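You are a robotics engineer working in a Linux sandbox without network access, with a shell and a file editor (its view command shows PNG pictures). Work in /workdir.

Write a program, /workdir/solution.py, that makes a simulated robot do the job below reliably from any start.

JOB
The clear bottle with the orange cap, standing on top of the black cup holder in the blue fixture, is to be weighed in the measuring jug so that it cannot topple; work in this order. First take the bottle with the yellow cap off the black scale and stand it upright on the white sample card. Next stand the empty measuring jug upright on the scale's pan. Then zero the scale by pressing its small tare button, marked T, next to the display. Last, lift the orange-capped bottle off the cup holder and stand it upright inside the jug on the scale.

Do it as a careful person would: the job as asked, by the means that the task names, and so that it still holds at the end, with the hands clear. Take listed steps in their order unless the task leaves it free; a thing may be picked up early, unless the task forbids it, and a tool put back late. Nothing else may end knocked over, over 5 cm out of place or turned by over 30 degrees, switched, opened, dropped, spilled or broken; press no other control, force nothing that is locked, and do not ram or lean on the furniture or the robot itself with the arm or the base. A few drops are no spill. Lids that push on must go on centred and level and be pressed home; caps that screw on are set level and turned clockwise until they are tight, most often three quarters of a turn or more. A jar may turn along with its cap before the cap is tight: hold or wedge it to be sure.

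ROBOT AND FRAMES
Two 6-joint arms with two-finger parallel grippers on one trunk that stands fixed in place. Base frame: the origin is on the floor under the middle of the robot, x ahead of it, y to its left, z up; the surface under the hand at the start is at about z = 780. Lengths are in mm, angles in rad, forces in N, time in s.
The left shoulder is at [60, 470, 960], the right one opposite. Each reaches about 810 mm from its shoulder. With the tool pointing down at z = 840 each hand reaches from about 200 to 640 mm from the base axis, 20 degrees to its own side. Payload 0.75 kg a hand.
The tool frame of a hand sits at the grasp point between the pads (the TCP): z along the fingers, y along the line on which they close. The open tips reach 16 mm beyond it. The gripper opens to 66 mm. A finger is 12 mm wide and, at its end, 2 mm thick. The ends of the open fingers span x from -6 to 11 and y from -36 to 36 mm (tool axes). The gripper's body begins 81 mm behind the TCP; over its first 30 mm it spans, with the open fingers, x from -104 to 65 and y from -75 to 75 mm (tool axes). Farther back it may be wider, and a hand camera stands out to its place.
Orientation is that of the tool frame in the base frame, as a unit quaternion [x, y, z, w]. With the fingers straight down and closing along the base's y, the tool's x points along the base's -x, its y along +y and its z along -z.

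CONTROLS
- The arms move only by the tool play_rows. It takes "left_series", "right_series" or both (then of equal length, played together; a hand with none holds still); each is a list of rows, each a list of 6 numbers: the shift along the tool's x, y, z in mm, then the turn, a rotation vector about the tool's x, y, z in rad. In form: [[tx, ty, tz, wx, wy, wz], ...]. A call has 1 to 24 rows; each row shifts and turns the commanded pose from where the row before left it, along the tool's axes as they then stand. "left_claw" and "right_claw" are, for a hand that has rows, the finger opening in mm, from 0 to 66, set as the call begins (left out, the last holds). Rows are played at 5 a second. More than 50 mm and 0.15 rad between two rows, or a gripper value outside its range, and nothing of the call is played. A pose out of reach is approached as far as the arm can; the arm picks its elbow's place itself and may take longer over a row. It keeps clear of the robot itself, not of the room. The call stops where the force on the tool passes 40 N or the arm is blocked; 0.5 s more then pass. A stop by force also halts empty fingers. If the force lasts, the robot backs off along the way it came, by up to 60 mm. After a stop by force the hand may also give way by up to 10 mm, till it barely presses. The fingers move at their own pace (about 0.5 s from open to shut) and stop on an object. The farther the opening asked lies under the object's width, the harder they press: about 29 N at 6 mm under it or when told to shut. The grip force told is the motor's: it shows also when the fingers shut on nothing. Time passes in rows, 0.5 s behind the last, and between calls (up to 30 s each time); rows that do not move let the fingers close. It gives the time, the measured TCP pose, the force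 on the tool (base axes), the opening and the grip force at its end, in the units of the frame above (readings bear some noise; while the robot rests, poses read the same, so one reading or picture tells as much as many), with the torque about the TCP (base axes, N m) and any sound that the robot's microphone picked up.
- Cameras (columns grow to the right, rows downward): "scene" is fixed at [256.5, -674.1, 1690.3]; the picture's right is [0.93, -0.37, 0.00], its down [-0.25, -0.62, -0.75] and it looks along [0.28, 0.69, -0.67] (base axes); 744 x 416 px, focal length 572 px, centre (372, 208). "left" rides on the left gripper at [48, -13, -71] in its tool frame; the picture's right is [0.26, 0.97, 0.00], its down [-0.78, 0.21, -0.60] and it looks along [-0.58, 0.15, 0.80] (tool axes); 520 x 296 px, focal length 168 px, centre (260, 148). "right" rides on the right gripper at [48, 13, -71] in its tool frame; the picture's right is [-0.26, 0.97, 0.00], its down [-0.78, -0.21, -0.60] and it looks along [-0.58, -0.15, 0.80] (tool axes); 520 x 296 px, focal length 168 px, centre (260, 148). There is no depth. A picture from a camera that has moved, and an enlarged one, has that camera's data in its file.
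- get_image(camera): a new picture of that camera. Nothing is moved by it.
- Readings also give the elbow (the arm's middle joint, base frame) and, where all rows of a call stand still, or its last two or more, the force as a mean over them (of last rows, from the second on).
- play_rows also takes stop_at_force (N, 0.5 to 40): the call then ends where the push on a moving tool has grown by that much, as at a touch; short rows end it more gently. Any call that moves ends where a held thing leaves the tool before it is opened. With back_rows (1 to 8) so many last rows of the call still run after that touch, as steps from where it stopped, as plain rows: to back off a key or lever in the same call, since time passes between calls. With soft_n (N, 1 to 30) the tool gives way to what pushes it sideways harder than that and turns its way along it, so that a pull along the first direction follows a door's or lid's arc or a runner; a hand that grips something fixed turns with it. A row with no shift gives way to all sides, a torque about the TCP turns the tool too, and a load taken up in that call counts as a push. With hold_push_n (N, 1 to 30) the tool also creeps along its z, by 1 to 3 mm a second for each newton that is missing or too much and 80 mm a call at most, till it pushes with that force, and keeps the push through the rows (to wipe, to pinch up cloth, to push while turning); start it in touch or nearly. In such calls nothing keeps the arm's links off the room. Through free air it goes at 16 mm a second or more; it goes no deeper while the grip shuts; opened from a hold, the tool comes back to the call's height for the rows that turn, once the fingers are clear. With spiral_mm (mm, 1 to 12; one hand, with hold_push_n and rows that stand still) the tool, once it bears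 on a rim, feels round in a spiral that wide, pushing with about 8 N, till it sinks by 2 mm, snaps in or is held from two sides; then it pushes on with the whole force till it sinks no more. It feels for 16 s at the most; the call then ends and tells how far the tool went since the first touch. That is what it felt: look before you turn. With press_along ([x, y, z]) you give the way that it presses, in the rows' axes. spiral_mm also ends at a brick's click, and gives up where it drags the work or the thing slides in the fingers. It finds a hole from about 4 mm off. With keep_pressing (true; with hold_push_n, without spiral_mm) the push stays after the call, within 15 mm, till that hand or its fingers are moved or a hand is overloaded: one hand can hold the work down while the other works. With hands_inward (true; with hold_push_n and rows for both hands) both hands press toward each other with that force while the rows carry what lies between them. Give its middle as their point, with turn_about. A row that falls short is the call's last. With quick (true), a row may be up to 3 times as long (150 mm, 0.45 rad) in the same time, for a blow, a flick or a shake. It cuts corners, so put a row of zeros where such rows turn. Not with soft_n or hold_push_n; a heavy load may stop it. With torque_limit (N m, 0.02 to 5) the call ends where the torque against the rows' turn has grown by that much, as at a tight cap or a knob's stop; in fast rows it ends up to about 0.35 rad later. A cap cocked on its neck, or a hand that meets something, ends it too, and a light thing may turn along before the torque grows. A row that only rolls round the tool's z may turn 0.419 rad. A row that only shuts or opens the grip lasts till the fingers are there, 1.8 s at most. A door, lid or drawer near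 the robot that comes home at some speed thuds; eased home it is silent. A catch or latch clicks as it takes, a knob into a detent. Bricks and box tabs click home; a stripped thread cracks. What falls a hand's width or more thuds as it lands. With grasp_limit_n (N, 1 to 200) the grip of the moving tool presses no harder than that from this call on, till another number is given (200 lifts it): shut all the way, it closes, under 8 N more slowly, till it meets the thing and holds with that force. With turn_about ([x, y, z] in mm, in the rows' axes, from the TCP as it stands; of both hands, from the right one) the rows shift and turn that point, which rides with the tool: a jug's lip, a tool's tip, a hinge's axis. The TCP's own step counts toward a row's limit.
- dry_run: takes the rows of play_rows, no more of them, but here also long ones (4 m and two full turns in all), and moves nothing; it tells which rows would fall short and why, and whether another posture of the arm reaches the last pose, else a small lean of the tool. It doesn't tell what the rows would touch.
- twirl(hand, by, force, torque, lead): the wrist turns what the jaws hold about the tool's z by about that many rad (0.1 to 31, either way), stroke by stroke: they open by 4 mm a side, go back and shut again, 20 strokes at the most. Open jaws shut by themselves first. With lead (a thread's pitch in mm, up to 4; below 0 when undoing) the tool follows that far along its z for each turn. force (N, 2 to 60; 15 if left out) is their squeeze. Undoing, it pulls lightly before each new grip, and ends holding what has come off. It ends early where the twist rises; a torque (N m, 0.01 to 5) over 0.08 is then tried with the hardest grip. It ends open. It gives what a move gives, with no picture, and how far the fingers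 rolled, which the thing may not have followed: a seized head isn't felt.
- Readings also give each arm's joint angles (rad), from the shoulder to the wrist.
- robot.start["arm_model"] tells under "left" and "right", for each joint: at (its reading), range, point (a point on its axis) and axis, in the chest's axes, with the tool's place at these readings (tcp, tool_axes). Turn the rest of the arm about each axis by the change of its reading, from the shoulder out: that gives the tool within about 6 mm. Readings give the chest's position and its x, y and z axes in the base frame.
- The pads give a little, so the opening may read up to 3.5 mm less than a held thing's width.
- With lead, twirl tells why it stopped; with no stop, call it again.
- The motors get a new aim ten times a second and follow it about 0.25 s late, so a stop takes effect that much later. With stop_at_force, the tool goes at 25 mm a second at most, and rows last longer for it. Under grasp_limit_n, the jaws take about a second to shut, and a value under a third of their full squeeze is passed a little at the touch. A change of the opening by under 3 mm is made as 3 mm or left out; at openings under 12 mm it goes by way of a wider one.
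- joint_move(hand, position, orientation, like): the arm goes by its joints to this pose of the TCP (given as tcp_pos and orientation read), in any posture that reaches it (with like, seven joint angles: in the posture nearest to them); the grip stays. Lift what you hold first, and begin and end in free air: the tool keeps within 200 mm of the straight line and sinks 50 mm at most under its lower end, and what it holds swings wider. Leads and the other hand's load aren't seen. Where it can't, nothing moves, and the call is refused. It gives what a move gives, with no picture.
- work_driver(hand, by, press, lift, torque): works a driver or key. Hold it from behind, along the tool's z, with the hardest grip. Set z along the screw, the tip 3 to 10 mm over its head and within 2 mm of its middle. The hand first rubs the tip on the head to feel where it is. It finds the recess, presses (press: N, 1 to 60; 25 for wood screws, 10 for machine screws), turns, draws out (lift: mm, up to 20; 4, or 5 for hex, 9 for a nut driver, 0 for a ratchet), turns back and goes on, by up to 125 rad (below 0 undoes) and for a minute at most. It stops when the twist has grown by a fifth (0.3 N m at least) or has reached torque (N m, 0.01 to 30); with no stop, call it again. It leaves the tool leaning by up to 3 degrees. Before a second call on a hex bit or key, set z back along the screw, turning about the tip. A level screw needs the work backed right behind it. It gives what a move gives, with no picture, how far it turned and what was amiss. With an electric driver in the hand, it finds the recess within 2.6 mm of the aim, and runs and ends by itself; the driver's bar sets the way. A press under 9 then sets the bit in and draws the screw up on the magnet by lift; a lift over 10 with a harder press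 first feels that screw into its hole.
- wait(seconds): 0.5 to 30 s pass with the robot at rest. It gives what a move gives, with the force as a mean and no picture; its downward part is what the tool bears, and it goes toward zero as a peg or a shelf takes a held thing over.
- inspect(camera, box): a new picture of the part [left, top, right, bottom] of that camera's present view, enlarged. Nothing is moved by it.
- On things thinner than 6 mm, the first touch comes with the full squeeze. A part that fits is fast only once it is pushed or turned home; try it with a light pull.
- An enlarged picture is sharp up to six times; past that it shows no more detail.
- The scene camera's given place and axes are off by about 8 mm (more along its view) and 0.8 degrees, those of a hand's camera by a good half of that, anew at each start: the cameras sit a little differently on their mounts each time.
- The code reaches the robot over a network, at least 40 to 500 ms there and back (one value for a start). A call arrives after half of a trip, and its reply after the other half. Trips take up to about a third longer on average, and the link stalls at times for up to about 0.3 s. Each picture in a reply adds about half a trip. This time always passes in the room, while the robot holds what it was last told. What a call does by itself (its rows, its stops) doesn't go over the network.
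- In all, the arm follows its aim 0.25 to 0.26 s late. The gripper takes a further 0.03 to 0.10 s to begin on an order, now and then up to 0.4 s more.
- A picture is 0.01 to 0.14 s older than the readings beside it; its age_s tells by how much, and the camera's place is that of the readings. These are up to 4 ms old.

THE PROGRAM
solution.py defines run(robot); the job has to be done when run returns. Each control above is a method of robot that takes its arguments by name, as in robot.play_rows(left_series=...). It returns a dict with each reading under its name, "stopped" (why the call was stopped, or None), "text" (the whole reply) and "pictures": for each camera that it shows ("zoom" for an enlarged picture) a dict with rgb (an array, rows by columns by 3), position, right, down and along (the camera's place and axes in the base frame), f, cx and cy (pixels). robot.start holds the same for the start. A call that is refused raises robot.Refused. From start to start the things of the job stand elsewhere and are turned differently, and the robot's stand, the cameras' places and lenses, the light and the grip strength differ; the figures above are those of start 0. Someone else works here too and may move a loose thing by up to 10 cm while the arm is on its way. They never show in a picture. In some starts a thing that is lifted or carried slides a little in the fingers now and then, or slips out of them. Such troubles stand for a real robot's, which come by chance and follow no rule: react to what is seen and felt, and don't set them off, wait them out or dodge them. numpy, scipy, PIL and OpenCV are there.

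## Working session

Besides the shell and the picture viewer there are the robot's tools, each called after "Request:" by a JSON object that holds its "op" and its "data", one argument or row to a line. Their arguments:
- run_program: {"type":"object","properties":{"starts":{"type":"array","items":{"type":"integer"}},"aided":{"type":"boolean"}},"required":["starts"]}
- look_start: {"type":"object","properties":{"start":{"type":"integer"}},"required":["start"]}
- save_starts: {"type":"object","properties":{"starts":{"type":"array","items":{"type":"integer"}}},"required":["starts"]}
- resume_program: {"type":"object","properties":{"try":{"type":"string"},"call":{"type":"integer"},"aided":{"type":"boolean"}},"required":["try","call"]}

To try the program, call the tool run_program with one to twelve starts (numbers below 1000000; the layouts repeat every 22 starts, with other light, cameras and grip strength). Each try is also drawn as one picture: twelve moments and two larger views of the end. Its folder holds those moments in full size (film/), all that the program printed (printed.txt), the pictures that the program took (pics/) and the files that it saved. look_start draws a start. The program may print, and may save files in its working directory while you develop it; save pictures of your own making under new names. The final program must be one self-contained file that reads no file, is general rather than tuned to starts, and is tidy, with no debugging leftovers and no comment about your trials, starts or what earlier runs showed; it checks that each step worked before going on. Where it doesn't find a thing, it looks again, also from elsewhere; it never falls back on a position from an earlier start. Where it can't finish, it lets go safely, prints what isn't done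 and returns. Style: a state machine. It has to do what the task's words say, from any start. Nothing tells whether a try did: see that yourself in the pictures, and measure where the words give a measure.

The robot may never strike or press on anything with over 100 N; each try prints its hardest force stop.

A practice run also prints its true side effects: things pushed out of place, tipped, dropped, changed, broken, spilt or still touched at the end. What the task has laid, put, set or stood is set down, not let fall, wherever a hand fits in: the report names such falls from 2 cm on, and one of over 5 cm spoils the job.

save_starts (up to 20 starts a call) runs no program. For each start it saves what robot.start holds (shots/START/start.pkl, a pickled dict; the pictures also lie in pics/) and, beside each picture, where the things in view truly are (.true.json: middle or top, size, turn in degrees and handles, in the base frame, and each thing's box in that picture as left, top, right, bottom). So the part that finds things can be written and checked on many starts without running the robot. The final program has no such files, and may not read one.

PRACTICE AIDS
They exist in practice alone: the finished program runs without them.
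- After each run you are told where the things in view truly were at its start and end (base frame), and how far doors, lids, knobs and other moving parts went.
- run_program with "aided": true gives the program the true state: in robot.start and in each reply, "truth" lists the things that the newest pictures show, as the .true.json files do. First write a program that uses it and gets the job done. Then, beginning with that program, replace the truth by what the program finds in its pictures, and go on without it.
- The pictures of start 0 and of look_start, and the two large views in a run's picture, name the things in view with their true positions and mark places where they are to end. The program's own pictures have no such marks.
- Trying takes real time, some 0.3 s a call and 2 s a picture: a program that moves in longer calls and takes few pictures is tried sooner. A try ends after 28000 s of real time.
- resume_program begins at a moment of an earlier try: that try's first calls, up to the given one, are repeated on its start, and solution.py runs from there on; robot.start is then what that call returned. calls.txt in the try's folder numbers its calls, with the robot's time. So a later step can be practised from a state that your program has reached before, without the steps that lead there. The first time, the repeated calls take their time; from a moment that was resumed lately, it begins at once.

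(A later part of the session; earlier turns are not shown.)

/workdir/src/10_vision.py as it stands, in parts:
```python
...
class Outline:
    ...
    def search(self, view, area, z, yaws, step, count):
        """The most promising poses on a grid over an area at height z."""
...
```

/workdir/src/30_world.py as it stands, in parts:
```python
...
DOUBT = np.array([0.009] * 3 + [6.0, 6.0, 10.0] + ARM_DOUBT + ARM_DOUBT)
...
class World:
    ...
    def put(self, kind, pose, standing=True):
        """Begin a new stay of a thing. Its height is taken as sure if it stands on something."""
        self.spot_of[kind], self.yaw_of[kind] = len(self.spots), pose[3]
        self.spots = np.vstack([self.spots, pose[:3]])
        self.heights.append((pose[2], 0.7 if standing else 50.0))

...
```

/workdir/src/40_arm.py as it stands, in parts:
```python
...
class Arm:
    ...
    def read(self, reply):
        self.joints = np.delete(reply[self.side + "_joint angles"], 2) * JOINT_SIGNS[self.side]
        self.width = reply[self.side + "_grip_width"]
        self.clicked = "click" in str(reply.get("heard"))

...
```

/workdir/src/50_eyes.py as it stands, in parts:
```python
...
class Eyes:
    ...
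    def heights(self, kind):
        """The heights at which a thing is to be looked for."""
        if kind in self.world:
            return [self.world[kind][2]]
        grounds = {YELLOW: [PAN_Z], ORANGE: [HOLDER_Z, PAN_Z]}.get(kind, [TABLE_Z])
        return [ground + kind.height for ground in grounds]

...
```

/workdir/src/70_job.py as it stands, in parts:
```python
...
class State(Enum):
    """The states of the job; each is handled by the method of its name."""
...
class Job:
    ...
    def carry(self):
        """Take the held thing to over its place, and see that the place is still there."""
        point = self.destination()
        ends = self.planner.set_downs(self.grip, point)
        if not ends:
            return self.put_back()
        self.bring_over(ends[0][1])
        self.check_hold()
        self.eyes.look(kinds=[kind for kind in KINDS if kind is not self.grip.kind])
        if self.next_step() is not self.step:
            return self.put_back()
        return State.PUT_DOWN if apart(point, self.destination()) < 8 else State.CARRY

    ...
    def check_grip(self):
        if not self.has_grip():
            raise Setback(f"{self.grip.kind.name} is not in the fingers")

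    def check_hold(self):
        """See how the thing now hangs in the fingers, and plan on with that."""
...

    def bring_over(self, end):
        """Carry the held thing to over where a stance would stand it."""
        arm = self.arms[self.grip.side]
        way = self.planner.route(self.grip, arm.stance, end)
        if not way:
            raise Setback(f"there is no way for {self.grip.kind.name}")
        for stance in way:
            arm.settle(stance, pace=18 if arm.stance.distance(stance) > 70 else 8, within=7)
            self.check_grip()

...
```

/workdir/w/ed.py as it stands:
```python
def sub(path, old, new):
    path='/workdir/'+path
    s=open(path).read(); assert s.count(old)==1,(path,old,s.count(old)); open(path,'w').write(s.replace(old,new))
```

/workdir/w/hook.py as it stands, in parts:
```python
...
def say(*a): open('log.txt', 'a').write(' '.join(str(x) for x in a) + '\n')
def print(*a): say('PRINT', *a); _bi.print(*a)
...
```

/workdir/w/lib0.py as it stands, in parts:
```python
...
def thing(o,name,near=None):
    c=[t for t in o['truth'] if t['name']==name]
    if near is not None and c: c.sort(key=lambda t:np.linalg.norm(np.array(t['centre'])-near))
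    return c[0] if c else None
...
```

```bash
cd /workdir; cat src/60_plan.py; cat w/hook.py w/build.sh w/t8.py w/dev.py; ls runs | tail -40
```

```text
# ---------------------------------------------------------------------------------- planning

# The hand as balls (x, y, z, radius) in the tool frame: fingers, body, camera and its counterpart.
FINGER_BALLS = np.array([(2.5, 33, 8, 9), (2.5, 42, -15, 17), (2.5, 52, -50, 24)])
BODY_BALLS = np.array([(0, 42, -108, 34), (0, -42, -108, 34), (48, 0, -86, 27), (-40, 0, -102, 24),
                       (-80, 0, -102, 26), (0, 0, -150, 40), (0, 0, -200, 40)])
FIXTURE_RADIUS, FIXTURE_TOP = 225.0, HOLDER_Z + 12
PLATFORM_FRONT, PLATFORM_TOP, COLUMN_RADIUS = 178.0, 835.0, 64.0
SAFE_Z, SAFE_RADIUS, EASY_REACH = 1120.0, 430.0, 520.0
ABOVE, LIFT, CLEARANCE, LEAST_ELBOW = 34.0, 40.0, 18.0, 0.5

# A hold on a thing: the stance that takes it, and the thing's offset and yaw in the heading's frame.
Grip = namedtuple("Grip", "kind side stance offset yaw")


def in_front(side, heading, radius, z, pitch=0.0):
    """A stance given from the shoulder; the heading counts towards the robot's middle."""
    tcp = SHOULDER[side] + radius * level(heading * (1 if side == "right" else -1))
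    return Stance(np.array([tcp[0], tcp[1], z]), pitch)


def outwards(side, point):
    return level(bearing(point[:3] - SHOULDER[side]))


def gate(side, stance):
    """The stance nearest to this one from which the arm can swing freely."""
    z = max(SAFE_Z, stance.tcp[2])
    ahead, aside, below = HAND * (turn_z(stance.turn) @ turn_y(np.pi - stance.pitch))[:, 2]
    easy = ahead + np.sqrt(max(EASY_REACH ** 2 - aside ** 2 - (z - below - SHOULDER[side][2]) ** 2, 0))
    radius = max(min(apart(stance.tcp, SHOULDER[side]), SAFE_RADIUS, easy), 250 + 0.65 * ahead)
    x, y, _ = SHOULDER[side] + radius * outwards(side, stance.tcp)
    return stance._replace(tcp=np.array([x, y, z]))


def vantage(side, point):
    """A stance in free air from which a hand's camera looks down on a point."""
    return gate(side, Stance(point[:3] - 130 * outwards(side, point), 0.0))


def standing(kind, point, ground):
    """Where a thing's pose lies when it stands on a ground at a point."""
    return np.array([point[0], point[1], ground + kind.height])


def body(kind, pose):
    """A standing thing as upright cylinders (x, y, radius, bottom, top)."""
    foot = pose[2] - kind.height
    if kind is JUG:
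        spout, handle = in_frame([(-50, 0, 0), (85, 0, 0)], pose)
        return np.array([(*pose[:2], JUG_RIM_RADIUS + 1, foot, pose[2]),
                         (*spout[:2], 22, pose[2] - 30, pose[2]),
                         (*handle[:2], 19, foot + 30, pose[2] - 9)])
    return np.array([(*pose[:2], BOTTLE_RADIUS, foot, pose[2] - 20),
                     (*pose[:2], CAP_RADIUS, foot, pose[2] + CAP_HEIGHT / 2)])


def gap(cylinders, others):
    """The least room between two sets of upright cylinders."""
    a, b = cylinders[:, None], others[None]
    sideways = np.linalg.norm(a[..., :2] - b[..., :2], axis=-1) - a[..., 2] - b[..., 2]
    return np.maximum(sideways, np.maximum(a[..., 3] - b[..., 4], b[..., 3] - a[..., 4])).min()


def as_cylinders(centres, radii):
    return np.c_[centres[:, :2], radii, centres[:, 2] - radii, centres[:, 2] + radii]


class Planner:
    """Chooses stances and ways that the arms reach and that keep clear of everything."""

    def __init__(self, world):
        self.world = world
        self.fixture = None

    def obstacles(self, *but):
        """Upright cylinders for the fixture and for all standing things but those named."""
        rows = [body(kind, self.world[kind]) for kind in (JUG, YELLOW, ORANGE)
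                if kind in self.world and kind not in but]
        if self.fixture is not None:
            rows.append([(*self.fixture[:2], FIXTURE_RADIUS, TABLE_Z, FIXTURE_TOP)])
        return np.vstack([(0, 0, 0, -1, 0), *rows])

    def room(self, side, stance, obstacles, grip=None, opening=OPEN):
        """How clear an arm, with what it holds, stays of obstacles and of the robot's stand."""
        joints = self.world.joints(side, stance)
        if joints is None or joints[2] < LEAST_ELBOW:
            return -np.inf
        arm = self.world.posture(side, joints)
        fingers = FINGER_BALLS - (0, (OPEN - opening) / 2, 0, 0)
        balls = np.vstack([fingers, fingers * (1, -1, 1, 1), BODY_BALLS])
        hand = as_cylinders(arm.tcp + balls[:, :3] @ arm.axes.T, balls[:, 3])
        if grip:
            hand = np.vstack([hand, body(grip.kind, self.carried(grip, stance))])
        stand = np.array([(*SHOULDER[side][:2], COLUMN_RADIUS, 0, 1000),
                          (PLATFORM_FRONT - 1e5, 0, 1e5, 0, PLATFORM_TOP)])
        forearm = as_cylinders(np.linspace(arm.wrist, arm.elbow, 5), np.full(5, 40))
        return min(gap(hand, np.vstack([obstacles, stand])), gap(forearm, obstacles))

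    def room_along(self, side, stances, obstacles, grip=None):
        least = np.inf
        for a, b in zip(stances, stances[1:]):
            for share in np.linspace(0, 1, int(a.distance(b) / 30) + 2):
                least = min(least, self.room(side, a.towards(b, share), obstacles, grip))
                if least < 0:
                    return least
        return least

    def raised(self, side, stance, by):
        """The stance lifted: straight up, but also drawn in a little at a long reach."""
        joints = self.world.joints(side, stance)
        inwards = 0.4 * np.clip(by, 0, 70) if joints is not None and joints[2] < 1.0 else 0.0
        return stance.shifted(by * UP - inwards * outwards(side, stance.tcp))

    def hover(self, side, stance):
        """Where the hand waits before it goes to a stance, and has that place in view."""
        over = self.raised(side, stance, ABOVE)
        for back in (55, 25, 0):
            hover = over.shifted(-back * self.world.axes(side, stance)[:, 2])
            if self.world.joints(side, hover) is not None:
                break
        return hover

    def way_in(self, side, stance):
        hover = self.hover(side, stance)
        return [gate(side, hover), hover, self.raised(side, stance, ABOVE), stance]

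    def stance_for(self, side, point, offset, pitch, turn, bank=0.0):
        """The stance at which the point lies at an offset, in the heading's frame, from the TCP."""
        stance = Stance(point[:3], pitch, turn, bank)
        for _ in range(5):
            stance = stance._replace(tcp=point[:3] - turn_z(self.world.heading(side, stance)) @ offset)
        return stance

    def carried(self, grip, stance):
        """The pose of a held thing."""
        heading = self.world.heading(grip.side, stance)
        return np.append(stance.tcp + turn_z(heading) @ grip.offset, heading + grip.yaw)

    def as_held(self, grip, stance, pose):
        """The hold in which a thing has this pose while the hand has this stance."""
        offset = (pose[:3] - stance.tcp) @ turn_z(self.world.heading(grip.side, stance))
        origin, grip = self.carried(grip, grip.stance), grip._replace(offset=offset)
        return grip._replace(stance=self.holding(grip, origin, grip.stance.turn))

    def holding(self, grip, point, turn):
        """The stance that holds a thing at a point."""
        return self.stance_for(grip.side, point, grip.offset, grip.stance.pitch, turn, grip.stance.bank)

    def grip(self, kind, side, pitch, turn=0.0, flank=0):
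        """A bottle is taken by its cap, the jug by its wall on the hand's left or right flank."""
        pose = self.world[kind]
        bank = -flank * deg(3.5)
        axes = turn_x(bank) @ turn_y(np.pi - pitch)
        if kind is JUG:
            offset = axes @ PAD + (0, -flank * (JUG_RIM_RADIUS - 1.5), 13)
        else:
            offset = axes @ (PAD + (0, 0, 3))
        stance = self.stance_for(side, pose, offset, pitch, turn, bank)
        return Grip(kind, side, stance, offset, pose[3] - self.world.heading(side, stance))

    def regrip(self, grip):
        """The same hold on the thing as it now stands."""
        stance = grip.stance
        return self.grip(grip.kind, grip.side, stance.pitch, stance.turn, -np.sign(stance.bank))

    def grips(self, kind):
        """The holds on a thing that can be reached, with what speaks against each."""
        if kind is JUG:
            choices = itertools.product(SIDES, deg([0, 15, 30, 42]), deg(np.arange(-90, 91, 15)), (-1, 1))
        else:
            choices = itertools.product(SIDES, deg([30, 45, 60, 70, 78, 84, 90]))
        obstacles = self.obstacles(kind)
        for choice in choices:
            grip = self.grip(kind, *choice)
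            if kind is not JUG or self.on_plain_wall(grip):
                cost = self.cost(grip.side, grip.stance, obstacles)
                if cost < np.inf:
                    yield cost, grip

    @staticmethod
    def on_plain_wall(grip, margin=0.0):
        """Whether the fingers keep clear of the jug's handle and spout."""
        return deg(42) - margin < abs(wrap(grip.yaw - bearing(-grip.offset))) < deg(125) + margin

    def cost(self, side, stance, obstacles, grip=None):
        """What speaks against working in a stance: little room, a long reach or an odd posture."""
        stances = [stance, self.raised(side, stance, ABOVE), self.hover(side, stance)]
        room = min(self.room(side, each, obstacles, held)
                   for each, held in zip(stances, (grip, grip, None)))
        if room < 4:
            return np.inf
        elbow = min(self.world.joints(side, each)[2] for each in stances)
        return (4 * max(0, 40 - room) + 350 * max(0, 1.1 - elbow) + 40 * stance.pitch
                + 15 * abs(stance.turn))

    def handle_misfit(self, yaw):
        """How far the jug's handle or spout would reach into the way of the later steps."""
        pan = self.world.pan()
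        from_hand = abs(wrap(yaw - bearing(SHOULDER["right"] - pan)))
        from_button = abs(wrap(yaw - bearing(in_frame(BUTTON_ON_SCALE, self.world[SCALE]) - pan)))
        return max(abs(from_hand - deg(95)) - deg(30), deg(85) - from_button, 0)

    def set_downs(self, grip, point):
        """The stances that stand a held thing at a point, the best first, with their costs."""
        obstacles = self.obstacles(grip.kind, *([JUG] if grip.kind is ORANGE else []))
        options = []
        for turn in deg(np.arange(-135, 136, 15)) if grip.kind is JUG else [0.0]:
            stance = self.holding(grip, point, turn)
            awkward = self.handle_misfit(self.carried(grip, stance)[3]) if grip.kind is JUG else 0
            if awkward < deg(15) or apart(point, self.world.pan()) > 30:
                cost = self.cost(grip.side, stance, obstacles, grip)
                if cost < np.inf:
                    options.append((cost + 300 * awkward + 10 * abs(turn - grip.stance.turn), stance))
        return sorted(options, key=lambda option: option[0])

    def route(self, grip, start, end):
        """The lowest and shortest way for a held thing from over one stance to over another."""
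        obstacles = self.obstacles(grip.kind)
        foot_at = lambda stance: self.carried(grip, stance)[2] - grip.kind.height
        lowest = max(PAN_Z, foot_at(end)) + LIFT
        aside = np.cross(UP, end.tcp - start.tcp) / max(apart(start.tcp, end.tcp), 1)
        best = (4, None)
        for foot, detour in sorted(itertools.product((lowest, 880, 965, 1010, 1065),
                                                     (0, -70, 70, -140, 140, -210, 210)),
                                   key=lambda way: 2 * way[0] + abs(way[1])):
            if foot < lowest:
                continue
            first, last = (self.raised(grip.side, each, foot - foot_at(each)) for each in (start, end))
            way = [first, first.towards(last, 0.5).shifted(detour * aside), last]
            if detour and not all(low < v < high for v, (low, high) in zip(way[1].tcp, CLEAR_AREA)):
                continue
            room = self.room_along(grip.side, way, obstacles, grip)
            best = max(best, (room, way if detour else way[::2]), key=lambda option: option[0])
            if room > CLEARANCE:
                break
        return best[1]

    def transfer(self, kind, point):
        """The best hold by which one arm can take a thing to a point, or None."""
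        options = [(cost + more, grip, end) for cost, grip in self.grips(kind)
                   for more, end in self.set_downs(grip, point)[:1]]
        obstacles = self.obstacles(kind)
        for _, grip, end in sorted(options, key=lambda option: option[0])[:12]:
            if (self.room_along(grip.side, self.way_in(grip.side, grip.stance), obstacles) > 4
                    and self.route(grip, grip.stance, end)):
                return grip
        return None

    def stopovers(self, kind):
        """Free places on the table that both arms reach, the handiest first."""
        grid = itertools.product(*(np.arange(low + 40, high, 40) for low, high in CLEAR_AREA))
        points = [standing(kind, point, TABLE_Z) for point in grid
                  if all(self.world.ground(np.r_[point, 0] + 85 * level(angle)) == TABLE_Z
                         for angle in deg(np.arange(0, 360, 30)))]
        points = [point for point in points if apart(point, self.world[kind]) > 60
                  and gap(body(kind, np.append(point, 0)), self.obstacles(kind)) > 50]
        return sorted(points, key=lambda point: max(apart(point, at) for at in SHOULDER.values()))

    def button_presses(self):
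        """The ways to put a corner of the shut fingers on the tare button, the best first."""
        obstacles, options = self.obstacles(), []
        for pitch, turn in itertools.product(deg([0, 12, 24, 36]), deg(np.arange(-135, 136, 15))):
            stance = self.on_button(pitch, turn)
            room = min(self.room("right", stance, obstacles, opening=SHUT),
                       self.room("right", stance.shifted(2 * ABOVE * UP), obstacles))
            if room > 2:
                straight = max(0, 0.2 - abs(self.world.joints("right", stance)[4]))
                cost = 4 * max(0, 35 - room) + 300 * straight + 15 * abs(turn) - 10 * pitch
                options.append((cost, pitch, turn))
        return [option[1:] for option in sorted(options)]

    def on_button(self, pitch, turn):
        button = in_frame(BUTTON_ON_SCALE, self.world[SCALE])
        tip = turn_y(np.pi - pitch) @ (7.0 if pitch else PAD[0], 0, 15.5)
        return self.stance_for("right", button, tip, pitch, turn)

    def parks(self, side, eye):
        """Stances out of the way, first those that hide least from the scene camera."""
        points = [self.world[kind][:3] for kind in KINDS if kind in self.world] * 12
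        points += list(itertools.product((300, 420, 600, 750), range(-400, 401, 100), (850,)))
        sights = np.array(points) - eye
        sights /= np.linalg.norm(sights, axis=1, keepdims=True)

        def hidden(stance):
            arm = self.world.posture(side, self.world.joints(side, stance))
            hand = np.linspace(arm.wrist, arm.tcp - 60 * arm.axes[:, 2], 3)
            balls = np.vstack([np.linspace(SHOULDER[side], arm.elbow, 5),
                               np.linspace(arm.elbow, arm.wrist, 5), hand]) - eye
            off = np.linalg.norm(np.cross(balls[:, None], sights[None]), axis=-1)
            return np.clip((np.r_[[75] * 10, [130] * 3][:, None] - off) / 40, 0, 1).max(0).sum()

        return sorted((in_front(side, heading, radius, SAFE_Z) for heading in deg([-25, 0, -50, -70, 15])
                       for radius in (240, 330) if radius < 300 or heading > deg(-40)), key=hidden)


# DEV HOOK
import pickle as _pk, time as _time, traceback as _tb, builtins as _bi
np.set_printoptions(precision=1, suppress=True, linewidth=220)
_S = dict(t=0, truth={}, n=0, pic=0)
def say(*a): open('log.txt', 'a').write(' '.join(str(x) for x in a) + '\n')
def print(*a): say('PRINT', *a); _bi.print(*a)
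_N = {YELLOW: 'Y', ORANGE: 'O', JUG: 'J', CARD: 'C', SCALE: 'S'}
_TN = {'spare bottle with the yellow cap': 'Y', 'plastic bottle': 'O', 'measuring jug': 'J', 'test card': 'C', 'bench scale pan': 'S'}
class _Proxy:
    def __init__(s, r): s.r = r; s.start = r.start; s.Refused = r.Refused
    def __getattr__(s, n):
        def f(**k):
            _S['n'] += 1
            o = getattr(s.r, n)(**k)
            _S['t'] = o.get('time', _S['t'])
            if o.get('stopped') or any('out of reach' in x for x in o): say('  STOPPED', n, o.get('stopped'), [(x, o[x]) for x in o if 'out of reach' in x], [(o[h + '_joint angles'], o[h + '_force'], o[h + '_grip_width']) for h in SIDES if h == k.get('hand') or h + '_series' in k])
            for h in SIDES:
                if h == k.get('hand') or h + '_series' in k: _S['F'] = max(_S.get('F', 0), np.linalg.norm(o[h + '_force']))
            for x in o:
                if 'sound' in x or 'hear' in x: say('  SOUND', _S['t'], x, o[x])
            for t in o.get('truth', []):
                if t['name'] in _TN and (t['name'] != 'test card' or 'top' in t):
                    k = _TN[t['name']]; v = np.r_[t.get('centre', t.get('top')), t.get('yaw', 0), t.get('tilt', 0), t.get('foot_top_z', [0])[0]]
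                    if k not in _S['truth'] or abs(v - _S['truth'][k]).max() > 1.5:
                        _S['truth'][k] = v; say('      truth', k, v.tolist(), {a: b for a, b in t.items() if a not in ('name', 'centre', 'top', 'yaw', 'tilt', 'foot_top_z', 'size', 'box', 'handles')} or '')
            j = _S.get('job')
            if j and j.holding and 'truth' in o and j.grip.side + '_joint angles' in o:
                h = j.grip.side; k = _N[j.grip.kind]
                P = j.world.posture(h, np.delete(o[h + '_joint angles'], 2) * JOINT_SIGNS[h])
                for t in o['truth']:
                    if _TN.get(t['name']) == k:
                        hd = np.arctan2(-P.axes[0, 1], P.axes[1, 1])
                        v = np.r_[(t['centre'] - P.tcp) @ turn_z(hd), t.get('tilt', 0), o[h + '_grip_width']]
                        if _S.get('ih') is None or abs(v - _S['ih']).max() > 2.5:
                            _S['ih'] = v; say('      inhand', k, v.round().astype(int).tolist(), 'tcp', P.tcp.round().tolist(), 't', _S['t'], 'c', _S['n'], 'gf', o[h + '_grasp_force'])
            elif j and not j.holding: _S['ih'] = None
            return o
        return f
def _wrap(cls, name, after=None, before=None):
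    old = getattr(cls, name)
    def new(s, *a, **k):
        if before: before(s, *a, **k)
        r = old(s, *a, **k)
        if after: after(s, r, *a, **k)
        return r
    new.__name__ = name; setattr(cls, name, new)
_wrap(Job, '__init__', after=lambda s, r, *a: _S.update(job=s))
def _st(s): return f'{s.tcp.round().tolist()} p{np.degrees(s.pitch):.0f} t{np.degrees(s.turn):.0f}'
for _n in ('survey', 'calibrate', 'search', 'approach', 'pick_up', 'lift', 'carry', 'put_down', 'tare', 'review', 'recover', 'give_up', 'put_back'):
    _wrap(Job, _n, before=lambda s, n=_n: say(f'== {n} {_N.get(s.step and s.step.kind, "-")} t={_S["t"]:.0f} call={_S["n"]} cpu={_time.process_time():.0f}', 'stopover' if s.stopover is not None else ''))
_wrap(Job, 'release', before=lambda s, *a: say(f' - release t={_S["t"]:.0f} call={_S["n"]}'))
_wrap(Arm, 'glide', after=lambda s, r, st, *a, **k: say('   glide', s.side[0], _st(st), 'miss', s.miss(), 'w', s.width, 'c', _S['n'], 'q3', round(s.joints[2], 2), 'F', round(_S.pop('F', 0))))
_wrap(Arm, 'touch_down', after=lambda s, r, *a, **k: say('   touch', s.side[0], _st(s.stance), 'miss', s.miss(), 'w', s.width, 'c', _S['n'], 'F', round(_S.pop('F', 0))))
_wrap(Arm, 'jump', after=lambda s, r, st: say('   jump', s.side[0], _st(st), 'miss', s.miss()))
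_wrap(Arm, 'claw', after=lambda s, r, o: say('   claw', o, s.width, 'miss', s.miss()))
_wrap(Arm, 'relax', after=lambda s, r: say('   relax', _st(s.stance), 'miss', s.miss()))
_wrap(World, 'put', after=lambda s, r, k, p, standing=True: standing and say('    put', _N[k], p * [1, 1, 1, 57.3]))
def _best(s, r, view, fits):
    top = sorted(fits, key=lambda f: -f[1])[:1]
    if top: _S.setdefault('b', []).append(f'{_N[s]}{"h" if view.size[0] < 600 else "z" if view.f > 620 else "s"}{"+" if r is not None else "-"}{top[0][1]:.2f}/{s.shown(view, top[0][0]):.1f}')
_wrap(Kind, 'best', after=_best)
def _look(s, r, arm=None, kinds=None):
    w = s.world
    m = w.misfits(np.r_[w.errors / DOUBT, w.spots.ravel()])[:3 * len(w.sightings)].reshape(-1, 3)
    names = {v: _N[k] for k, v in w.spot_of.items()}
    say('  look', arm and arm.side, 'c', _S['n'], 'seen', ''.join(_N[k] for k in KINDS if k in r), ' '.join(_S.pop('b', [])))
    say('    new', ' '.join(f'{g.camera.name[0]}{names.get(g.spot, "?")}{x.round(1).tolist()}' for g, x in list(zip(w.sightings, m))[_S.get('ns', 0):]), 'rms', m.std(0).round(2).tolist())
    _S['ns'] = len(w.sightings)
    say('    at', ' '.join(f'{_N[k]}{(w[k] * [1, 1, 1, 57.3]).round().astype(int).tolist()}' for k in KINDS if k in w))
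    if arm: e = w.errors[ERRORS_OF[arm.side]]; say('    err', e[:3], np.degrees(e[3:]), 'mount', s.mount_shift.get(arm.side), round(s.mount_score[arm.side], 2))
    _pk.dump((w.errors, w.spots, w.heights, [(tuple(g.camera), *g[1:]) for g in w.sightings]), open('world.pkl', 'wb'))
_wrap(Eyes, 'look', after=_look)
_wrap(Eyes, 'find_held', after=lambda s, r, arm, kind, e: say('   held', _N[kind], 'c', _S['n'], 'exp', e * [1, 1, 1, 57.3], 'got', None if r is None else r * [1, 1, 1, 57.3], ' '.join(_S.pop('b', [])), 'truth', _S['truth'].get(_N[kind]), 'miss', arm.miss()), before=lambda s, arm, kind, e: _S.update(exp=(_N[kind], e)))
_wrap(Planner, 'as_held', after=lambda s, r, g, *a: say('   offset', g.offset, '->', r.offset))
def _take(s, r, arm=None, box=None):
    v = r[1]
    _pk.dump(dict(jpg=cv2.imencode('.png', v.rgb)[1], free=cv2.imencode('.png', v.free.astype('u1'))[1], f=v.f, centre=v.centre, place=v.place, axes=v.axes, things={_N[k]: s.world[k] for k in KINDS if k in s.world}, truth=dict(_S['truth']), exp=_S.get('exp') if _S['job'].holding else None), open(f'v{_S["n"]:03d}_{r[0].name}{"_z" if box else ""}.pkl', 'wb'))
_wrap(Eyes, 'take', after=_take)
_ink = reads_zero
def reads_zero(ink):
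    cv2.imwrite(f'ink{_S["n"]:03d}.png', ink.astype('u1') * 255); r = _ink(ink); say('  zero?', r); return r
_run = run
def run(robot):
    try: _run(_Proxy(robot))
    except Exception: print(_tb.format_exc())
    say('end t', _S['t'], 'calls', _S['n'], 'cpu', _time.process_time())
#!/bin/sh
cd /workdir; cat src/*.py > solution.py; [ "$1" = dev ] && cat w/hook.py >> solution.py; python3 -c "import ast;ast.parse(open('solution.py').read())" && wc -l solution.py
exec(open('/workdir/w/dev.py').read())
import re
KN=dict(Y=YELLOW,O=ORANGE,J=JUG)
ims=[]
for d in sys.argv[1:]:
    seen=set()
    for f in sorted(glob.glob(f'/workdir/runs/{d}/v*[t].pkl')):
        v=load(f)
        if not v.d.get('exp') or v.d['exp'][0] in seen: continue
        n,e=v.d['exp'];kind=KN[n];seen.add(n)
        fits=[kind.fine.refine(v,e-(0,0,s,0),2,loose=True) for s in range(-4,25,4)]
        q,s=max(fits,key=lambda f:f[1])
        im=draw(v,kind.fine,e,col=(0,120,255));im=draw(v,kind.fine,q,im)
        cv2.putText(im,f'{d} {(q-e)[:3].round()} {s:.2f} {kind.shown(v,q):.1f}',(5,15),0,.5,(0,255,0))
        ims.append(im)
sheet(ims,3)
import glob,pickle,json,sys,time
for f in sorted(glob.glob('/workdir/src/*.py')): exec(compile(open(f).read(),f,'exec'))
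from PIL import Image
np.set_printoptions(precision=1,suppress=True,linewidth=200)
def raw(p): return View(p,np.array(p['position']),np.c_[p['right'],p['down'],p['along']])
def shot(i):
    s=pickle.load(open(f'/workdir/shots/{i}/start.pkl','rb'))
    T={}
    for c in ('left','right','scene'):
        for t in json.load(open(f'/workdir/shots/{i}/pics/000_{c}.true.json'))['things']: T[t['name']]=t
    return s,poses(T)
def poses(T):
    J=T['measuring jug'];a=deg(J['yaw']);P=T['bench scale pan'];b=deg(P['yaw']+90);C=T['test card']
    return dict(jug=np.r_[(np.array(J['centre'])-14.5*level(a))[:2],J['foot_top_z'][0]+JUG_HEIGHT,a],scale=np.r_[np.array(P['top'])-104*level(b),b],card=np.r_[C['top'],deg(C['yaw'])],
      yellow=np.r_[T['spare bottle with the yellow cap']['centre'][:2],T['spare bottle with the yellow cap']['foot_top_z'][0]+CAP_ABOVE_FOOT,0],orange=np.r_[T['plastic bottle']['centre'][:2],T['plastic bottle']['foot_top_z'][0]+CAP_ABOVE_FOOT,0])
def draw(v,o,pose,im=None,col=(255,0,0),k=1):
    im=cv2.resize(v.rgb,None,fx=k,fy=k,interpolation=cv2.INTER_CUBIC) if im is None else im
    for e in v.project(o.placed([pose],v.place))[0]:
        m=(e.mean(0)+.5)*k-.5
        if abs(m).max()<1e4: cv2.circle(im,tuple(int(round(x)) for x in m),0 if k==1 else 1,col,-1)
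    return im
def sheet(ims,n,f='/workdir/w/a.png'):
    h=max(i.shape[0] for i in ims);w=max(i.shape[1] for i in ims)
    M=np.zeros((h*((len(ims)+n-1)//n),w*n,3),'u1')
    for k,i in enumerate(ims): M[k//n*h:k//n*h+i.shape[0],k%n*w:k%n*w+i.shape[1]]=i
    Image.fromarray(M).save(f)
def load(f):
    d=pickle.load(open(f if f.startswith('/') else '/workdir/runs/'+f,'rb'))
    v=View(dict(rgb=cv2.imdecode(d['jpg'],1),f=d['f'],cx=d['centre'][0]+.5,cy=d['centre'][1]+.5),d['place'],d['axes'])
    v.free=cv2.imdecode(d['free'],0).astype(np.float32); v.d=d
    return v
def crop(im,c,h,w,k=1):
    im=np.pad(im,((h*k,h*k),(w*k,w*k),(0,0)));x,y=(np.clip(c,0,520)*k).astype(int)
    return im[y+h*k//2:y+h*k*3//2,x+w*k//2:x+w*k*3//2]
015_start17
015_start20
015_start21
016_start17
017_start100
017_start101
017_start102
017_start103
017_start104
017_start105
017_start106
017_start107
017_start108
017_start109
017_start112
017_start115
018_start107
018_start120
018_start121
018_start122
018_start123
018_start124
018_start125
018_start126
018_start127
018_start128
018_start129
018_start130
019_start126
019_start129
019_start130
019_start131
019_start132
019_start133
019_start134
019_start135
019_start137
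019_start139
019_start140
019_start142
```

```bash
cd /workdir; for r in 019_start126 017_start107 019_start137 018_start107; do echo "## $r"; grep -E "^==|inhand|release" runs/$r/log.txt | grep -E "inhand|lift|carry|put_down|release|pick_up" | cut -c1-120 | head -32; done
```

```text
## 019_start126
== pick_up Y t=72 call=46 cpu=32 
      inhand Y [0, -4, -91, 0, 40] tcp [401.0, 72.0, 985.0] t 84.1 c 52 gf 32.5
== lift Y t=84 call=52 cpu=32 
== carry Y t=86 call=55 cpu=33 
      inhand Y [-1, -1, -90, 0, 40] tcp [635.0, 290.0, 1028.0] t 96.1 c 58 gf 33.0
== put_down Y t=96 call=60 cpu=34 
 - release t=101 call=62
== pick_up Y t=122 call=83 cpu=37 
      inhand Y [0, -1, -90, 0, 40] tcp [635.0, 290.0, 968.0] t 132.4 c 89 gf 33.1
== lift Y t=132 call=89 cpu=38 
== carry Y t=135 call=91 cpu=38 
== put_down Y t=138 call=95 cpu=39 
 - release t=143 call=97
== pick_up J t=174 call=119 cpu=45 
      inhand J [-16, 45, -59, 1, 2] tcp [332.0, 222.0, 912.0] t 187.2 c 125 gf 33.0
== lift J t=187 call=125 cpu=47 
      inhand J [-16, 43, -70, 1, 2] tcp [332.0, 221.0, 950.0] t 189.3 c 126 gf 32.9
== carry J t=189 call=127 cpu=48 
      inhand J [-13, 41, -76, 1, 2] tcp [343.0, 105.0, 966.0] t 197.6 c 129 gf 32.4
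== put_down J t=199 call=132 cpu=50 
 - release t=205 call=134
== pick_up O t=280 call=182 cpu=59 
      inhand O [3, 0, -90, 0, 40] tcp [732.0, -240.0, 1201.0] t 297.2 c 198 gf 32.9
== lift O t=297 call=198 cpu=59 
== carry O t=301 call=204 cpu=60 
      inhand O [4, 4, -89, 0, 40] tcp [635.0, -192.0, 1296.0] t 309.5 c 210 gf 33.7
== put_down O t=317 call=220 cpu=61 
      inhand O [7, 3, -89, 0, 40] tcp [393.0, 60.0, 999.0] t 334.4 c 232 gf 33.3
 - release t=334 call=232
## 017_start107
== pick_up Y t=66 call=42 cpu=25 
== carry Y t=76 call=47 cpu=25 
== put_down Y t=103 call=59 cpu=26 
 - release t=115 call=64
== pick_up J t=165 call=92 cpu=30 
== carry J t=177 call=98 cpu=31 
== put_down J t=193 call=106 cpu=31 
 - release t=199 call=109
== pick_up O t=276 call=151 cpu=40 
== carry O t=296 call=166 cpu=40 
== put_down O t=317 call=183 cpu=41 
 - release t=333 call=192
## 019_start137
== pick_up Y t=75 call=42 cpu=28 
      inhand Y [1, 5, -88, 0, 40] tcp [393.0, -186.0, 982.0] t 92.4 c 58 gf 33.0
== lift Y t=92 call=58 cpu=29 
== carry Y t=96 call=63 cpu=29 
      inhand Y [1, 8, -89, 0, 40] tcp [397.0, -189.0, 1122.0] t 99.3 c 65 gf 33.2
      inhand Y [1, 8, -91, 0, 40] tcp [570.0, -42.0, 1155.0] t 106.7 c 68 gf 33.2
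== put_down Y t=113 call=74 cpu=31 
      inhand Y [0, 7, -94, 0, 40] tcp [700.0, 165.0, 1084.0] t 119.4 c 77 gf 33.2
 - release t=126 call=83
== pick_up J t=165 call=107 cpu=35 
      inhand J [-10, -66, -59, 0, 4] tcp [377.0, 26.0, 912.0] t 179.2 c 115 gf 33.1
== lift J t=179 call=115 cpu=35 
== carry J t=184 call=119 cpu=36 
== put_down J t=200 call=127 cpu=37 
 - release t=204 call=129
== pick_up O t=289 call=181 cpu=47 
      inhand O [10, 4, -90, 1, 40] tcp [730.0, -292.0, 1202.0] t 306.6 c 191 gf 33.0
== lift O t=307 call=191 cpu=47 
== carry O t=310 call=194 cpu=47 
      inhand O [10, 0, -88, 1, 40] tcp [411.0, -193.0, 1258.0] t 323.8 c 203 gf 33.0
== put_down O t=326 call=208 cpu=48 
 - release t=343 call=219
## 018_start107
== pick_up Y t=71 call=43 cpu=29 
      inhand Y [0, 0, -90, 0, 40] tcp [398.0, -243.0, 984.0] t 82.0 c 48 gf 27.2
== carry Y t=82 call=48 cpu=30 
== put_down Y t=106 call=58 cpu=31 
 - release t=118 call=63
== carry Y t=124 call=68 cpu=31 
      inhand Y [3, -1, -91, 3, 40] tcp [557.0, 40.0, 992.0] t 124.8 c 69 gf 27.1
== carry Y t=125 call=69 cpu=31 
== carry Y t=125 call=69 cpu=31 
== carry Y t=125 call=69 cpu=31 
== carry Y t=125 call=69 cpu=31 
== carry Y t=125 call=69 cpu=31 
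== carry Y t=125 call=69 cpu=31 
 - release t=125 call=69
      inhand Y [0, 1, -92, 1, 40] tcp [557.0, 41.0, 992.0] t 126.6 c 70 gf 27.3
      inhand Y [3, 1, -91, 3, 40] tcp [562.0, 41.0, 989.0] t 132.9 c 76 gf 27.6
```

```bash
cd /workdir; diff <(cat /tmp/src_v18/*.py) <(cat src/*.py) | head -220; cat w/rep.py
```

```text
84a85,88
> def disc(diameter):
>     return cv2.getStructuringElement(cv2.MORPH_ELLIPSE, (diameter, diameter))
> 
> 
135c139,142
<         return (inside * np.maximum((saturation - 0.33) * value - 3, 0) / 40)[..., None]
---
>         strength = inside * np.maximum((saturation - 0.33) * value - 3, 0) / 40
>         # Fill in highlights and grooves, and make up for the pale pixels round the edge.
>         filled = cv2.morphologyEx(strength, cv2.MORPH_CLOSE, disc(11))
>         return (filled + cv2.dilate(filled, disc(3)))[..., None] / 2
275,276c282,283
<     Its pose lies `height` above what it stands on. Its patch is a rectangle that must be brighter,
<     or more coloured, than its surroundings by `contrast`. From low down it can't be measured.
---
>     Its pose lies `height` above what it stands on. Its patch is a rectangle that must be brighter
>     than its surroundings by `contrast`. From lower down than `steepness` it can't be measured.
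295,300c302,311
<         if shown < 0.6 or score < self.score * shown:
<             return False
<         tones = view.tones(self.fine.hues).mean(2)
<         inner, outer = (view.median(tones, in_frame(line(rectangle(*self.patch), 3)[:, 0] * k, pose))
<                         for k in (0.8, 1.4))
<         return inner - outer > self.contrast and (self.fine.hues is not None or inner > np.log(55))
---
>         return shown >= 0.6 and score >= self.least_score(view, pose) * shown and self.stands_out(view, pose)
> 
>     def least_score(self, view, pose):
>         """From very near, the outline is too plain to match the thing as well as from afar."""
>         return self.score * (0.65 if np.linalg.norm(pose[:3] - view.place) < 180 else 1)
> 
>     def stands_out(self, view, pose):
>         tones, border = view.tones().mean(2), line(rectangle(*self.patch), 3)[:, 0]
>         inner, outer = (view.median(tones, in_frame(k * border, pose)) for k in (0.8, 1.4))
>         return inner - outer > self.contrast and inner > np.log(55)
319,321c330,340
< def bottle_kind(name, hues):
<     return Kind(name, CAP_ABOVE_FOOT, cap_outline(hues, 8), cap_outline(hues, 2), step=6, yaws=1,
<                 score=0.8, patch=(36, 36), contrast=0.2, steepness=deg(-40))
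---
> class Bottle(Kind):
>     """A clear bottle is recognised by its cap, which must be more coloured than its surroundings."""
> 
>     def __init__(self, name, hues):
>         super().__init__(name, CAP_ABOVE_FOOT, cap_outline(hues, 8), cap_outline(hues, 2), step=6,
>                          yaws=1, score=0.8, patch=None, contrast=0.2, steepness=deg(-40))
> 
>     def stands_out(self, view, pose):
>         tones = view.tones(self.fine.hues)[..., 0]
>         inner, outer = (view.median(tones, pose[:3] + arc(radius, 0) @ view.axes.T) for radius in (9, 32))
>         return inner - outer > self.contrast
326,327c345,346
< YELLOW = bottle_kind("the yellow-capped bottle", (37, 68))
< ORANGE = bottle_kind("the orange-capped bottle", (12, 33))
---
> YELLOW = Bottle("the yellow-capped bottle", (37, 68))
> ORANGE = Bottle("the orange-capped bottle", (12, 33))
389c408
< JOINT_RANGE = np.array([[-2.6, -1.7, 0.48, -1.9, -1.7, -2.75], [2.6, 1.15, 2.9, 1.9, 2.1, 2.75]])
---
> JOINT_RANGE = np.array([[-2.6, -1.7, 0.34, -1.9, -1.7, -2.75], [2.6, 1.15, 2.9, 1.9, 2.1, 2.75]])
464,465c483,484
<     def put(self, kind, pose):
<         """Begin a new stay of a thing, of which only the height is taken as sure."""
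---
>     def put(self, kind, pose, standing=True):
>         """Begin a new stay of a thing. Its height is taken as sure if it stands on something."""
468c487
<         self.heights.append(pose[2])
---
>         self.heights.append((pose[2], 0.7 if standing else 50.0))
540c559,560
<         return np.concatenate([*rows, state[:len(DOUBT)], (spots[:, 2] - self.heights) / 0.7,
---
>         heights, doubts = np.transpose(self.heights)
>         return np.concatenate([*rows, state[:len(DOUBT)], (spots[:, 2] - heights) / doubts,
672c692,695
<         self.swing(self.aims_for([self.joints_for(stance)])[0])
---
>         aim = self.aims_for([self.joints_for(stance)])[0]
>         if abs(aim[0] - self.aim[0]) > 1.6:
>             self.swing((self.aim + aim) / 2)
>         self.swing(aim)
710a734
>         lag, miss = self.lag.copy(), np.full(3, np.inf)
713,715c737,742
<             if np.linalg.norm(self.miss()) < within:
<                 return
<         if np.linalg.norm(self.miss()) > within + 5:
---
>             before, miss = miss, self.miss()
>             blocked = np.linalg.norm(miss) > within + 5
>             if np.linalg.norm(miss) < within or blocked and np.linalg.norm(miss - before) < 2:
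>                 break
>         if blocked:
>             self.lag = lag
719c746
<         """Sink in short steps until the hand no longer follows."""
---
>         """Sink in short steps until the hand no longer follows, or one step beyond a click."""
722c749
<             before, lower = self.tcp()[2], self.stance.shifted(-step * UP)
---
>             before, lower, clicked = self.tcp()[2], self.stance.shifted(-step * UP), self.clicked
726c753
<             if stuck or till_click and self.clicked:
---
>             if stuck or till_click and clicked:
915a943,961
>     def find_held(self, arm, kind, expected):
>         """Where a thing truly hangs in the fingers, in which it may have slid down, or None."""
>         camera, view = self.take(arm)
>         pose = kind.best(view, [kind.fine.refine(view, expected - (0, 0, slid, 0), 2, loose=True)
>                                 for slid in range(-4, 25, 4)])
>         if pose is None or apart(pose, expected) > 15:
>             return None
>         self.world.put(kind, pose, standing=False)
>         self.world.sight(kind, camera, view, pose)
>         scene = self.views["scene"]
>         camera, zoom = self.enlarge(None, scene, kind.fine.placed([pose], scene.place))
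>         seen = kind.best(zoom, kind.fits(zoom, around(pose, 12), pose[2], 2))
>         if seen is not None and self.discrepancy(camera, zoom, seen, (seen - pose)[:3]) < 20:
>             self.world.sight(kind, camera, zoom, seen)
>         self.world.solve()
>         pose = self.world[kind]
>         self.world.forget(kind)
>         return pose
> 
938c984
< ABOVE, LIFT, CLEARANCE = 34.0, 28.0, 18.0
---
> ABOVE, LIFT, CLEARANCE, LEAST_ELBOW = 34.0, 40.0, 18.0, 0.5
1015c1061
<         if joints is None:
---
>         if joints is None or joints[2] < LEAST_ELBOW:
1067a1114,1119
>     def as_held(self, grip, stance, pose):
>         """The hold in which a thing has this pose while the hand has this stance."""
>         offset = (pose[:3] - stance.tcp) @ turn_z(self.world.heading(grip.side, stance))
>         origin, grip = self.carried(grip, grip.stance), grip._replace(offset=offset)
>         return grip._replace(stance=self.holding(grip, origin, grip.stance.turn))
> 
1116c1168
<         return (4 * max(0, 40 - room) + 150 * max(0, 1.05 - elbow) + 40 * stance.pitch
---
>         return (4 * max(0, 40 - room) + 350 * max(0, 1.1 - elbow) + 40 * stance.pitch
1229a1282
>     LIFT = auto()
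1384a1438,1444
>         return State.LIFT
> 
>     def lift(self):
>         """Raise the thing off its ground and see that it hangs in the fingers."""
>         arm = self.arms[self.grip.side]
>         arm.settle(self.planner.raised(arm.side, self.grip.stance, LIFT), pace=8, within=7)
>         self.check_hold()
1393a1454
>         self.check_hold()
1402d1462
<         end = self.planner.holding(grip, self.destination(), arm.stance.turn)
1404,1405c1464,1465
<             self.enter_jug(arm, end)
<         self.set_down(end)
---
>             self.enter_jug(arm)
>         self.set_down(self.end_stance())
1534a1595,1603
>     def check_hold(self):
>         """See how the thing now hangs in the fingers, and plan on with that."""
>         self.check_grip()
>         arm = self.arms[self.grip.side]
>         expected = self.planner.carried(self.grip, arm.stance._replace(tcp=arm.tcp()))
>         pose = self.eyes.find_held(arm, self.grip.kind, expected)
>         if pose is not None:
>             self.grip = self.planner.as_held(self.grip, arm.stance._replace(tcp=arm.tcp()), pose)
> 
1545c1614,1618
<     def enter_jug(self, arm, end):
---
>     def end_stance(self):
>         """The stance that stands the held thing at its destination, as it is now turned."""
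>         return self.planner.holding(self.grip, self.destination(), self.arms[self.grip.side].stance.turn)
> 
>     def enter_jug(self, arm):
1547c1620,1623
<         arm.settle(end.shifted((JUG_HEIGHT + LIFT) * UP), pace=12, within=3)
---
>         arm.settle(self.end_stance().shifted((JUG_HEIGHT + LIFT) * UP), pace=12, within=3)
>         self.check_hold()
>         end = self.end_stance()
>         arm.settle(end.shifted((JUG_HEIGHT + LIFT - 12) * UP), pace=8, within=3)
1558c1634
<         arm.settle(self.planner.raised(arm.side, end, LIFT - 4), pace=8, within=3)
---
>         arm.settle(self.planner.raised(arm.side, end, 28), pace=8, within=3)
import sys,re,glob,ast,numpy as np
for d in sorted(sum((glob.glob(f'/workdir/runs/{a}*') for a in sys.argv[1:]),[])):
    T={};held=None;st='';out=[];ph='';tilt={};F=0
    for l in open(d+'/log.txt'):
        if l.startswith('=='): w=l.split();ph=w[1];st=w[2];out.append({'approach':'ap'+st+'@'+w[4][5:],'pick_up':'pk','carry':'ca','lift':'li','put_down':'pd'}.get(ph,ph+'@'+w[4][5:])+('*' if 'stopover' in l else ''))
        elif l.startswith(' - '): ph=l.split()[1]
        elif l.startswith('PRINT'): out.append('"'+l[6:110].strip().replace('Setback in ','!').replace('The job is done.','ok')[:64]+'"')
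        elif 'SOUND' in l: out.append('<'+l.split(None,3)[3].strip()[:20]+'>')
        elif l.startswith('end'): w=l.split();out.append(f't{float(w[2]):.0f} n{w[4]} cpu{float(w[6]):.0f} Fmax{F}')
        elif l.startswith(('   glide','   touch')): F=max(F,int(l.split()[-1]))
        elif l.startswith('      inhand'):
            v=np.array(ast.literal_eval(l[l.index('['):l.index(']')+1]))
            if ph=='pick_up': ih=v
            elif ph!='release' and (np.abs(v-ih)[:3].max()>7 or abs(v[2]-ih[2])>4): out.append(f'SLID {l.split()[1]} {(v-ih).tolist()}');ih=v
        elif l.startswith('      truth'):
            k=l.split()[1];v=np.array(ast.literal_eval(l[l.index('['):l.index(']')+1]))
            mine=st==k and ph in('lift','carry','put_down','put_back','release')
            if k in T and not mine and (np.abs(v-T[k])[:3].max()>6) : out.append(f'MOVED {k} in {ph} {(v-T[k])[:5].round().astype(int).tolist()}')
            if v[4]>4 and v[4]>tilt.get(k,0)+3: tilt[k]=v[4];out.append(f'TILT {k} {v[4]:.0f} in {ph}')
            T[k]=v
    e=''
    try:
        j=T['J'][:2]-14.5*np.array([np.cos(np.radians(T['J'][3])),np.sin(np.radians(T['J'][3]))])
        e=f"Y{np.hypot(*(T['Y']-T['C'])[:2]):.0f} J{np.hypot(*(j-T['S'][:2])):.0f} O{np.hypot(*(j-T['O'][:2])):.0f}"
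    except KeyError: pass
    print(d.split('/')[-1],e,' '.join(out[2:]))
```

```bash
cd /workdir; cp -r src /tmp/src_v19; python3 - <<'E'
import glob,re,collections
import numpy as np
R=collections.defaultdict(list)
for f in sorted(glob.glob('runs/019*/log.txt')):
    st=None
    for l in open(f):
        if l.startswith('=='): w=l.split(); st=(w[1],w[2])
        if l.startswith('  look') and st[0] in('approach','put_down') and 'None' not in l:
            m=re.search(st[1]+r'h([+-])([\d.-]+)/([\d.]+)',l)
            if m: R[st].append(m.group(1)+m.group(2)+'/'+m.group(3))
for k in R: print(k,' '.join(R[k]))
E
```

```text
('approach', 'Y') +1.42/1.0 +1.46/1.0 +1.11/0.9 +1.29/1.0 +1.44/1.0 +1.48/1.0 +1.43/1.0 -0.35/1.0 +1.15/1.0 +1.37/1.0 +1.46/1.0 +1.40/1.0 +1.07/1.0
('put_down', 'Y') +1.43/1.0 +1.44/1.0 +1.15/0.8 +1.34/1.0 +1.38/1.0 +1.45/1.0 +1.38/1.0 +1.26/1.0 +0.95/1.0 +1.19/1.0 +1.26/0.9 +1.11/1.0 +0.95/1.0
('approach', 'J') +0.82/0.7 +1.00/0.9 +1.18/0.7 +0.72/0.8 +0.84/0.8 +0.86/0.7 +0.94/0.7 +0.72/0.6 +0.91/0.7 -0.72/0.4 +0.75/0.6 +0.76/0.7 +0.88/0.7 +0.90/0.7
('put_down', 'J') +0.93/0.7 +1.17/0.9 +1.25/0.7 +0.89/0.9 +1.00/0.8 +0.90/0.7 +0.89/0.7 +0.77/0.6 +0.92/0.7 +0.79/0.4 +0.75/0.6 +0.88/0.7
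('approach', 'O') +0.76/1.0 +0.75/1.0 +0.79/1.0 +0.70/1.0 +0.80/1.0 +0.94/1.0 +0.70/1.0 +0.80/1.0 +0.93/1.0 +0.78/1.0 +0.80/1.0 +0.84/1.0
('put_down', 'O') +0.78/1.0 +0.68/0.9 +0.61/0.9 +0.72/1.0 +0.76/1.0 +0.94/1.0 +0.65/1.0 +0.78/1.0 +0.89/1.0 +0.64/0.9 +0.86/1.0 +0.89/1.0
```

```bash
cd /workdir; cat w/ed.py; python3 - <<'E'
exec(open('/workdir/w/ed.py').read())
import re
s=open('src/50_eyes.py').read()
a=s.index('    def find_held'); b=s.index('    def reads_zero')
open('src/50_eyes.py','w').write(s[:a]+s[b:])
s=open('src/60_plan.py').read()
a=s.index('    def as_held'); b=s.index('    def holding')
open('src/60_plan.py','w').write(s[:a]+s[b:])
s=open('src/70_job.py').read()
a=s.index('    def check_hold'); b=s.index('    def bring_over')
open('src/70_job.py','w').write(s[:a]+s[b:])
sub('src/30_world.py','''    def put(self, kind, pose, standing=True):
        """Begin a new stay of a thing. Its height is taken as sure if it stands on something."""''','''    def put(self, kind, pose):
        """Begin a new stay of a thing, of which only the height is taken as sure."""''')
sub('src/30_world.py','self.heights.append((pose[2], 0.7 if standing else 50.0))','self.heights.append(pose[2])')
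sub('src/30_world.py','''        heights, doubts = np.transpose(self.heights)
        return np.concatenate([*rows, state[:len(DOUBT)], (spots[:, 2] - heights) / doubts,''','''        return np.concatenate([*rows, state[:len(DOUBT)], (spots[:, 2] - self.heights) / 0.7,''')
sub('src/70_job.py','''pace=8, within=7)
        self.check_hold()
        return State.CARRY''','''pace=8, within=7)
        self.check_grip()
        return State.CARRY''')
sub('src/70_job.py','''        self.bring_over(ends[0][1])
        self.check_hold()
''','''        self.bring_over(ends[0][1])
''')
s=open('w/hook.py').read()
s='\n'.join(l for l in s.split('\n') if "'find_held'" not in l and "'as_held'" not in l)
s=s.replace("lambda s, r, k, p, standing=True: standing and say(","lambda s, r, k, p: say(")
open('w/hook.py','w').write(s)
E
grep -l "Yh-0.35" runs/019*/log.txt; grep -n -B8 -A22 "Yh-0.35" runs/019*/log.txt | cut -d: -f2- | cut -c1-260 | sed 's/^runs.019_start...\/log.txt-//' 
```

```text
def sub(path, old, new):
    path='/workdir/'+path
    s=open(path).read(); assert s.count(old)==1,(path,old,s.count(old)); open(path,'w').write(s.replace(old,new))
runs/019_start134/log.txt
51-  look right c 35 seen SCJYO Sh+1.67/1.0 Ch-1.03/1.0 Jh+0.96/1.0 Yh+1.18/1.0
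52-    new rS[-0.1, 0.0, 0.1] rJ[0.2, 0.3, -0.5] rY[0.0, 0.1, -0.2] rms [0.17, 0.17, 0.32]
53-    at S[298, -195, 798, 1] C[589, 161, 782, 350] J[383, 95, 925, 198] Y[403, -194, 981, 0] O[778, -375, 1200, 0]
54-    err [ 1.  -2.1  0.6] [-0.1 -0.1 -0.   1.1 -0.3  0.  -0.  -0.   0. ] mount [ 4.8 -0.1 -5.7] 2.04
55-== approach Y t=60 call=35 cpu=27 
56-   jump r [278.0, -571.0, 1120.0] p0 t0 miss [0.2 0.2 1.2]
57-   jump l [257.0, 88.0, 1120.0] p70 t0 miss [-0.3  0.4  0.2]
58-   glide l [372.0, -134.0, 1038.0] p70 t0 miss [-3.9 -1.6 -2.2] w 66.1 c 42 q3 1.32 F 20
59:  look left c 44 seen SCJYO Yh-0.35/1.0 Oh-0.37/0.0
60-    new  rms [0.17, 0.17, 0.32]
61-    at S[298, -195, 798, 1] C[589, 161, 782, 350] J[383, 95, 925, 198] Y[403, -194, 981, 0] O[778, -375, 1200, 0]
62-    err [ 2.2 -0.5 -0.5] [ 0.   0.1  0.1  0.7  0.5 -2.3  0.1 -0.  -0. ] mount [ 3.3 -2.1  1.3] 2.18
63-== pick_up Y t=75 call=44 cpu=27 
64-   glide l [396.0, -180.0, 1019.0] p70 t0 miss [ 1.1 -0.7 -3.8] w 66.1 c 50 q3 0.99 F 21
65-  look None c 51 seen Y 
66-    new  rms [0.17, 0.17, 0.32]
67-    at S[298, -195, 798, 1] C[589, 161, 782, 350] J[383, 95, 925, 198] Y[403, -194, 981, 0] O[778, -375, 1200, 0]
68-   glide l [400.0, -188.0, 997.0] p70 t0 miss [-1.4  0.2 -5. ] w 66.1 c 53 q3 0.97 F 22
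69-   glide l [402.0, -192.0, 985.0] p70 t0 miss [-0.3 -0.5  6.4] w 66.1 c 56 q3 0.94 F 18
70-   glide l [402.0, -192.0, 985.0] p70 t0 miss [ 1.   0.6 -2.2] w 66.1 c 57 q3 0.95 F 8
71-      inhand Y [-1, -5, -89, 0, 39] tcp [403.0, -192.0, 982.0] t 95.5 c 58 gf 24.0
72-   claw 0.0 39.4 miss [ 1.   0.5 -2.4]
73-== lift Y t=96 call=58 cpu=27 
74-      truth Y [393.0, -182.0, 937.0, -90.0, 0.0, 841.0] 
75-      truth Y [392.0, -181.0, 935.0, -90.0, 1.0, 839.0] 
76-   glide l [395.0, -178.0, 1025.0] p70 t0 miss [ 2.  -1.4 -0.6] w 39.1 c 60 q3 0.99 F 27
77-   held Y c 61 exp [ 397.6 -181.2 1020.8    0.1] got None Yh+0.95/1.0 truth [ 392. -181.  935.  -90.    1.  839.] miss [ 2.  -1.4 -0.6]
78-== carry Y t=101 call=61 cpu=28 
79-      truth Y [391.0, -179.0, 939.0, -90.0, 0.0, 843.0] 
80-      truth Y [391.0, -181.0, 937.0, -90.0, 1.0, 841.0] 
81-   glide l [395.0, -178.0, 1025.0] p70 t0 miss [ 0.6 -0.   2. ] w 39.1 c 63 q3 1.01 F 23
```

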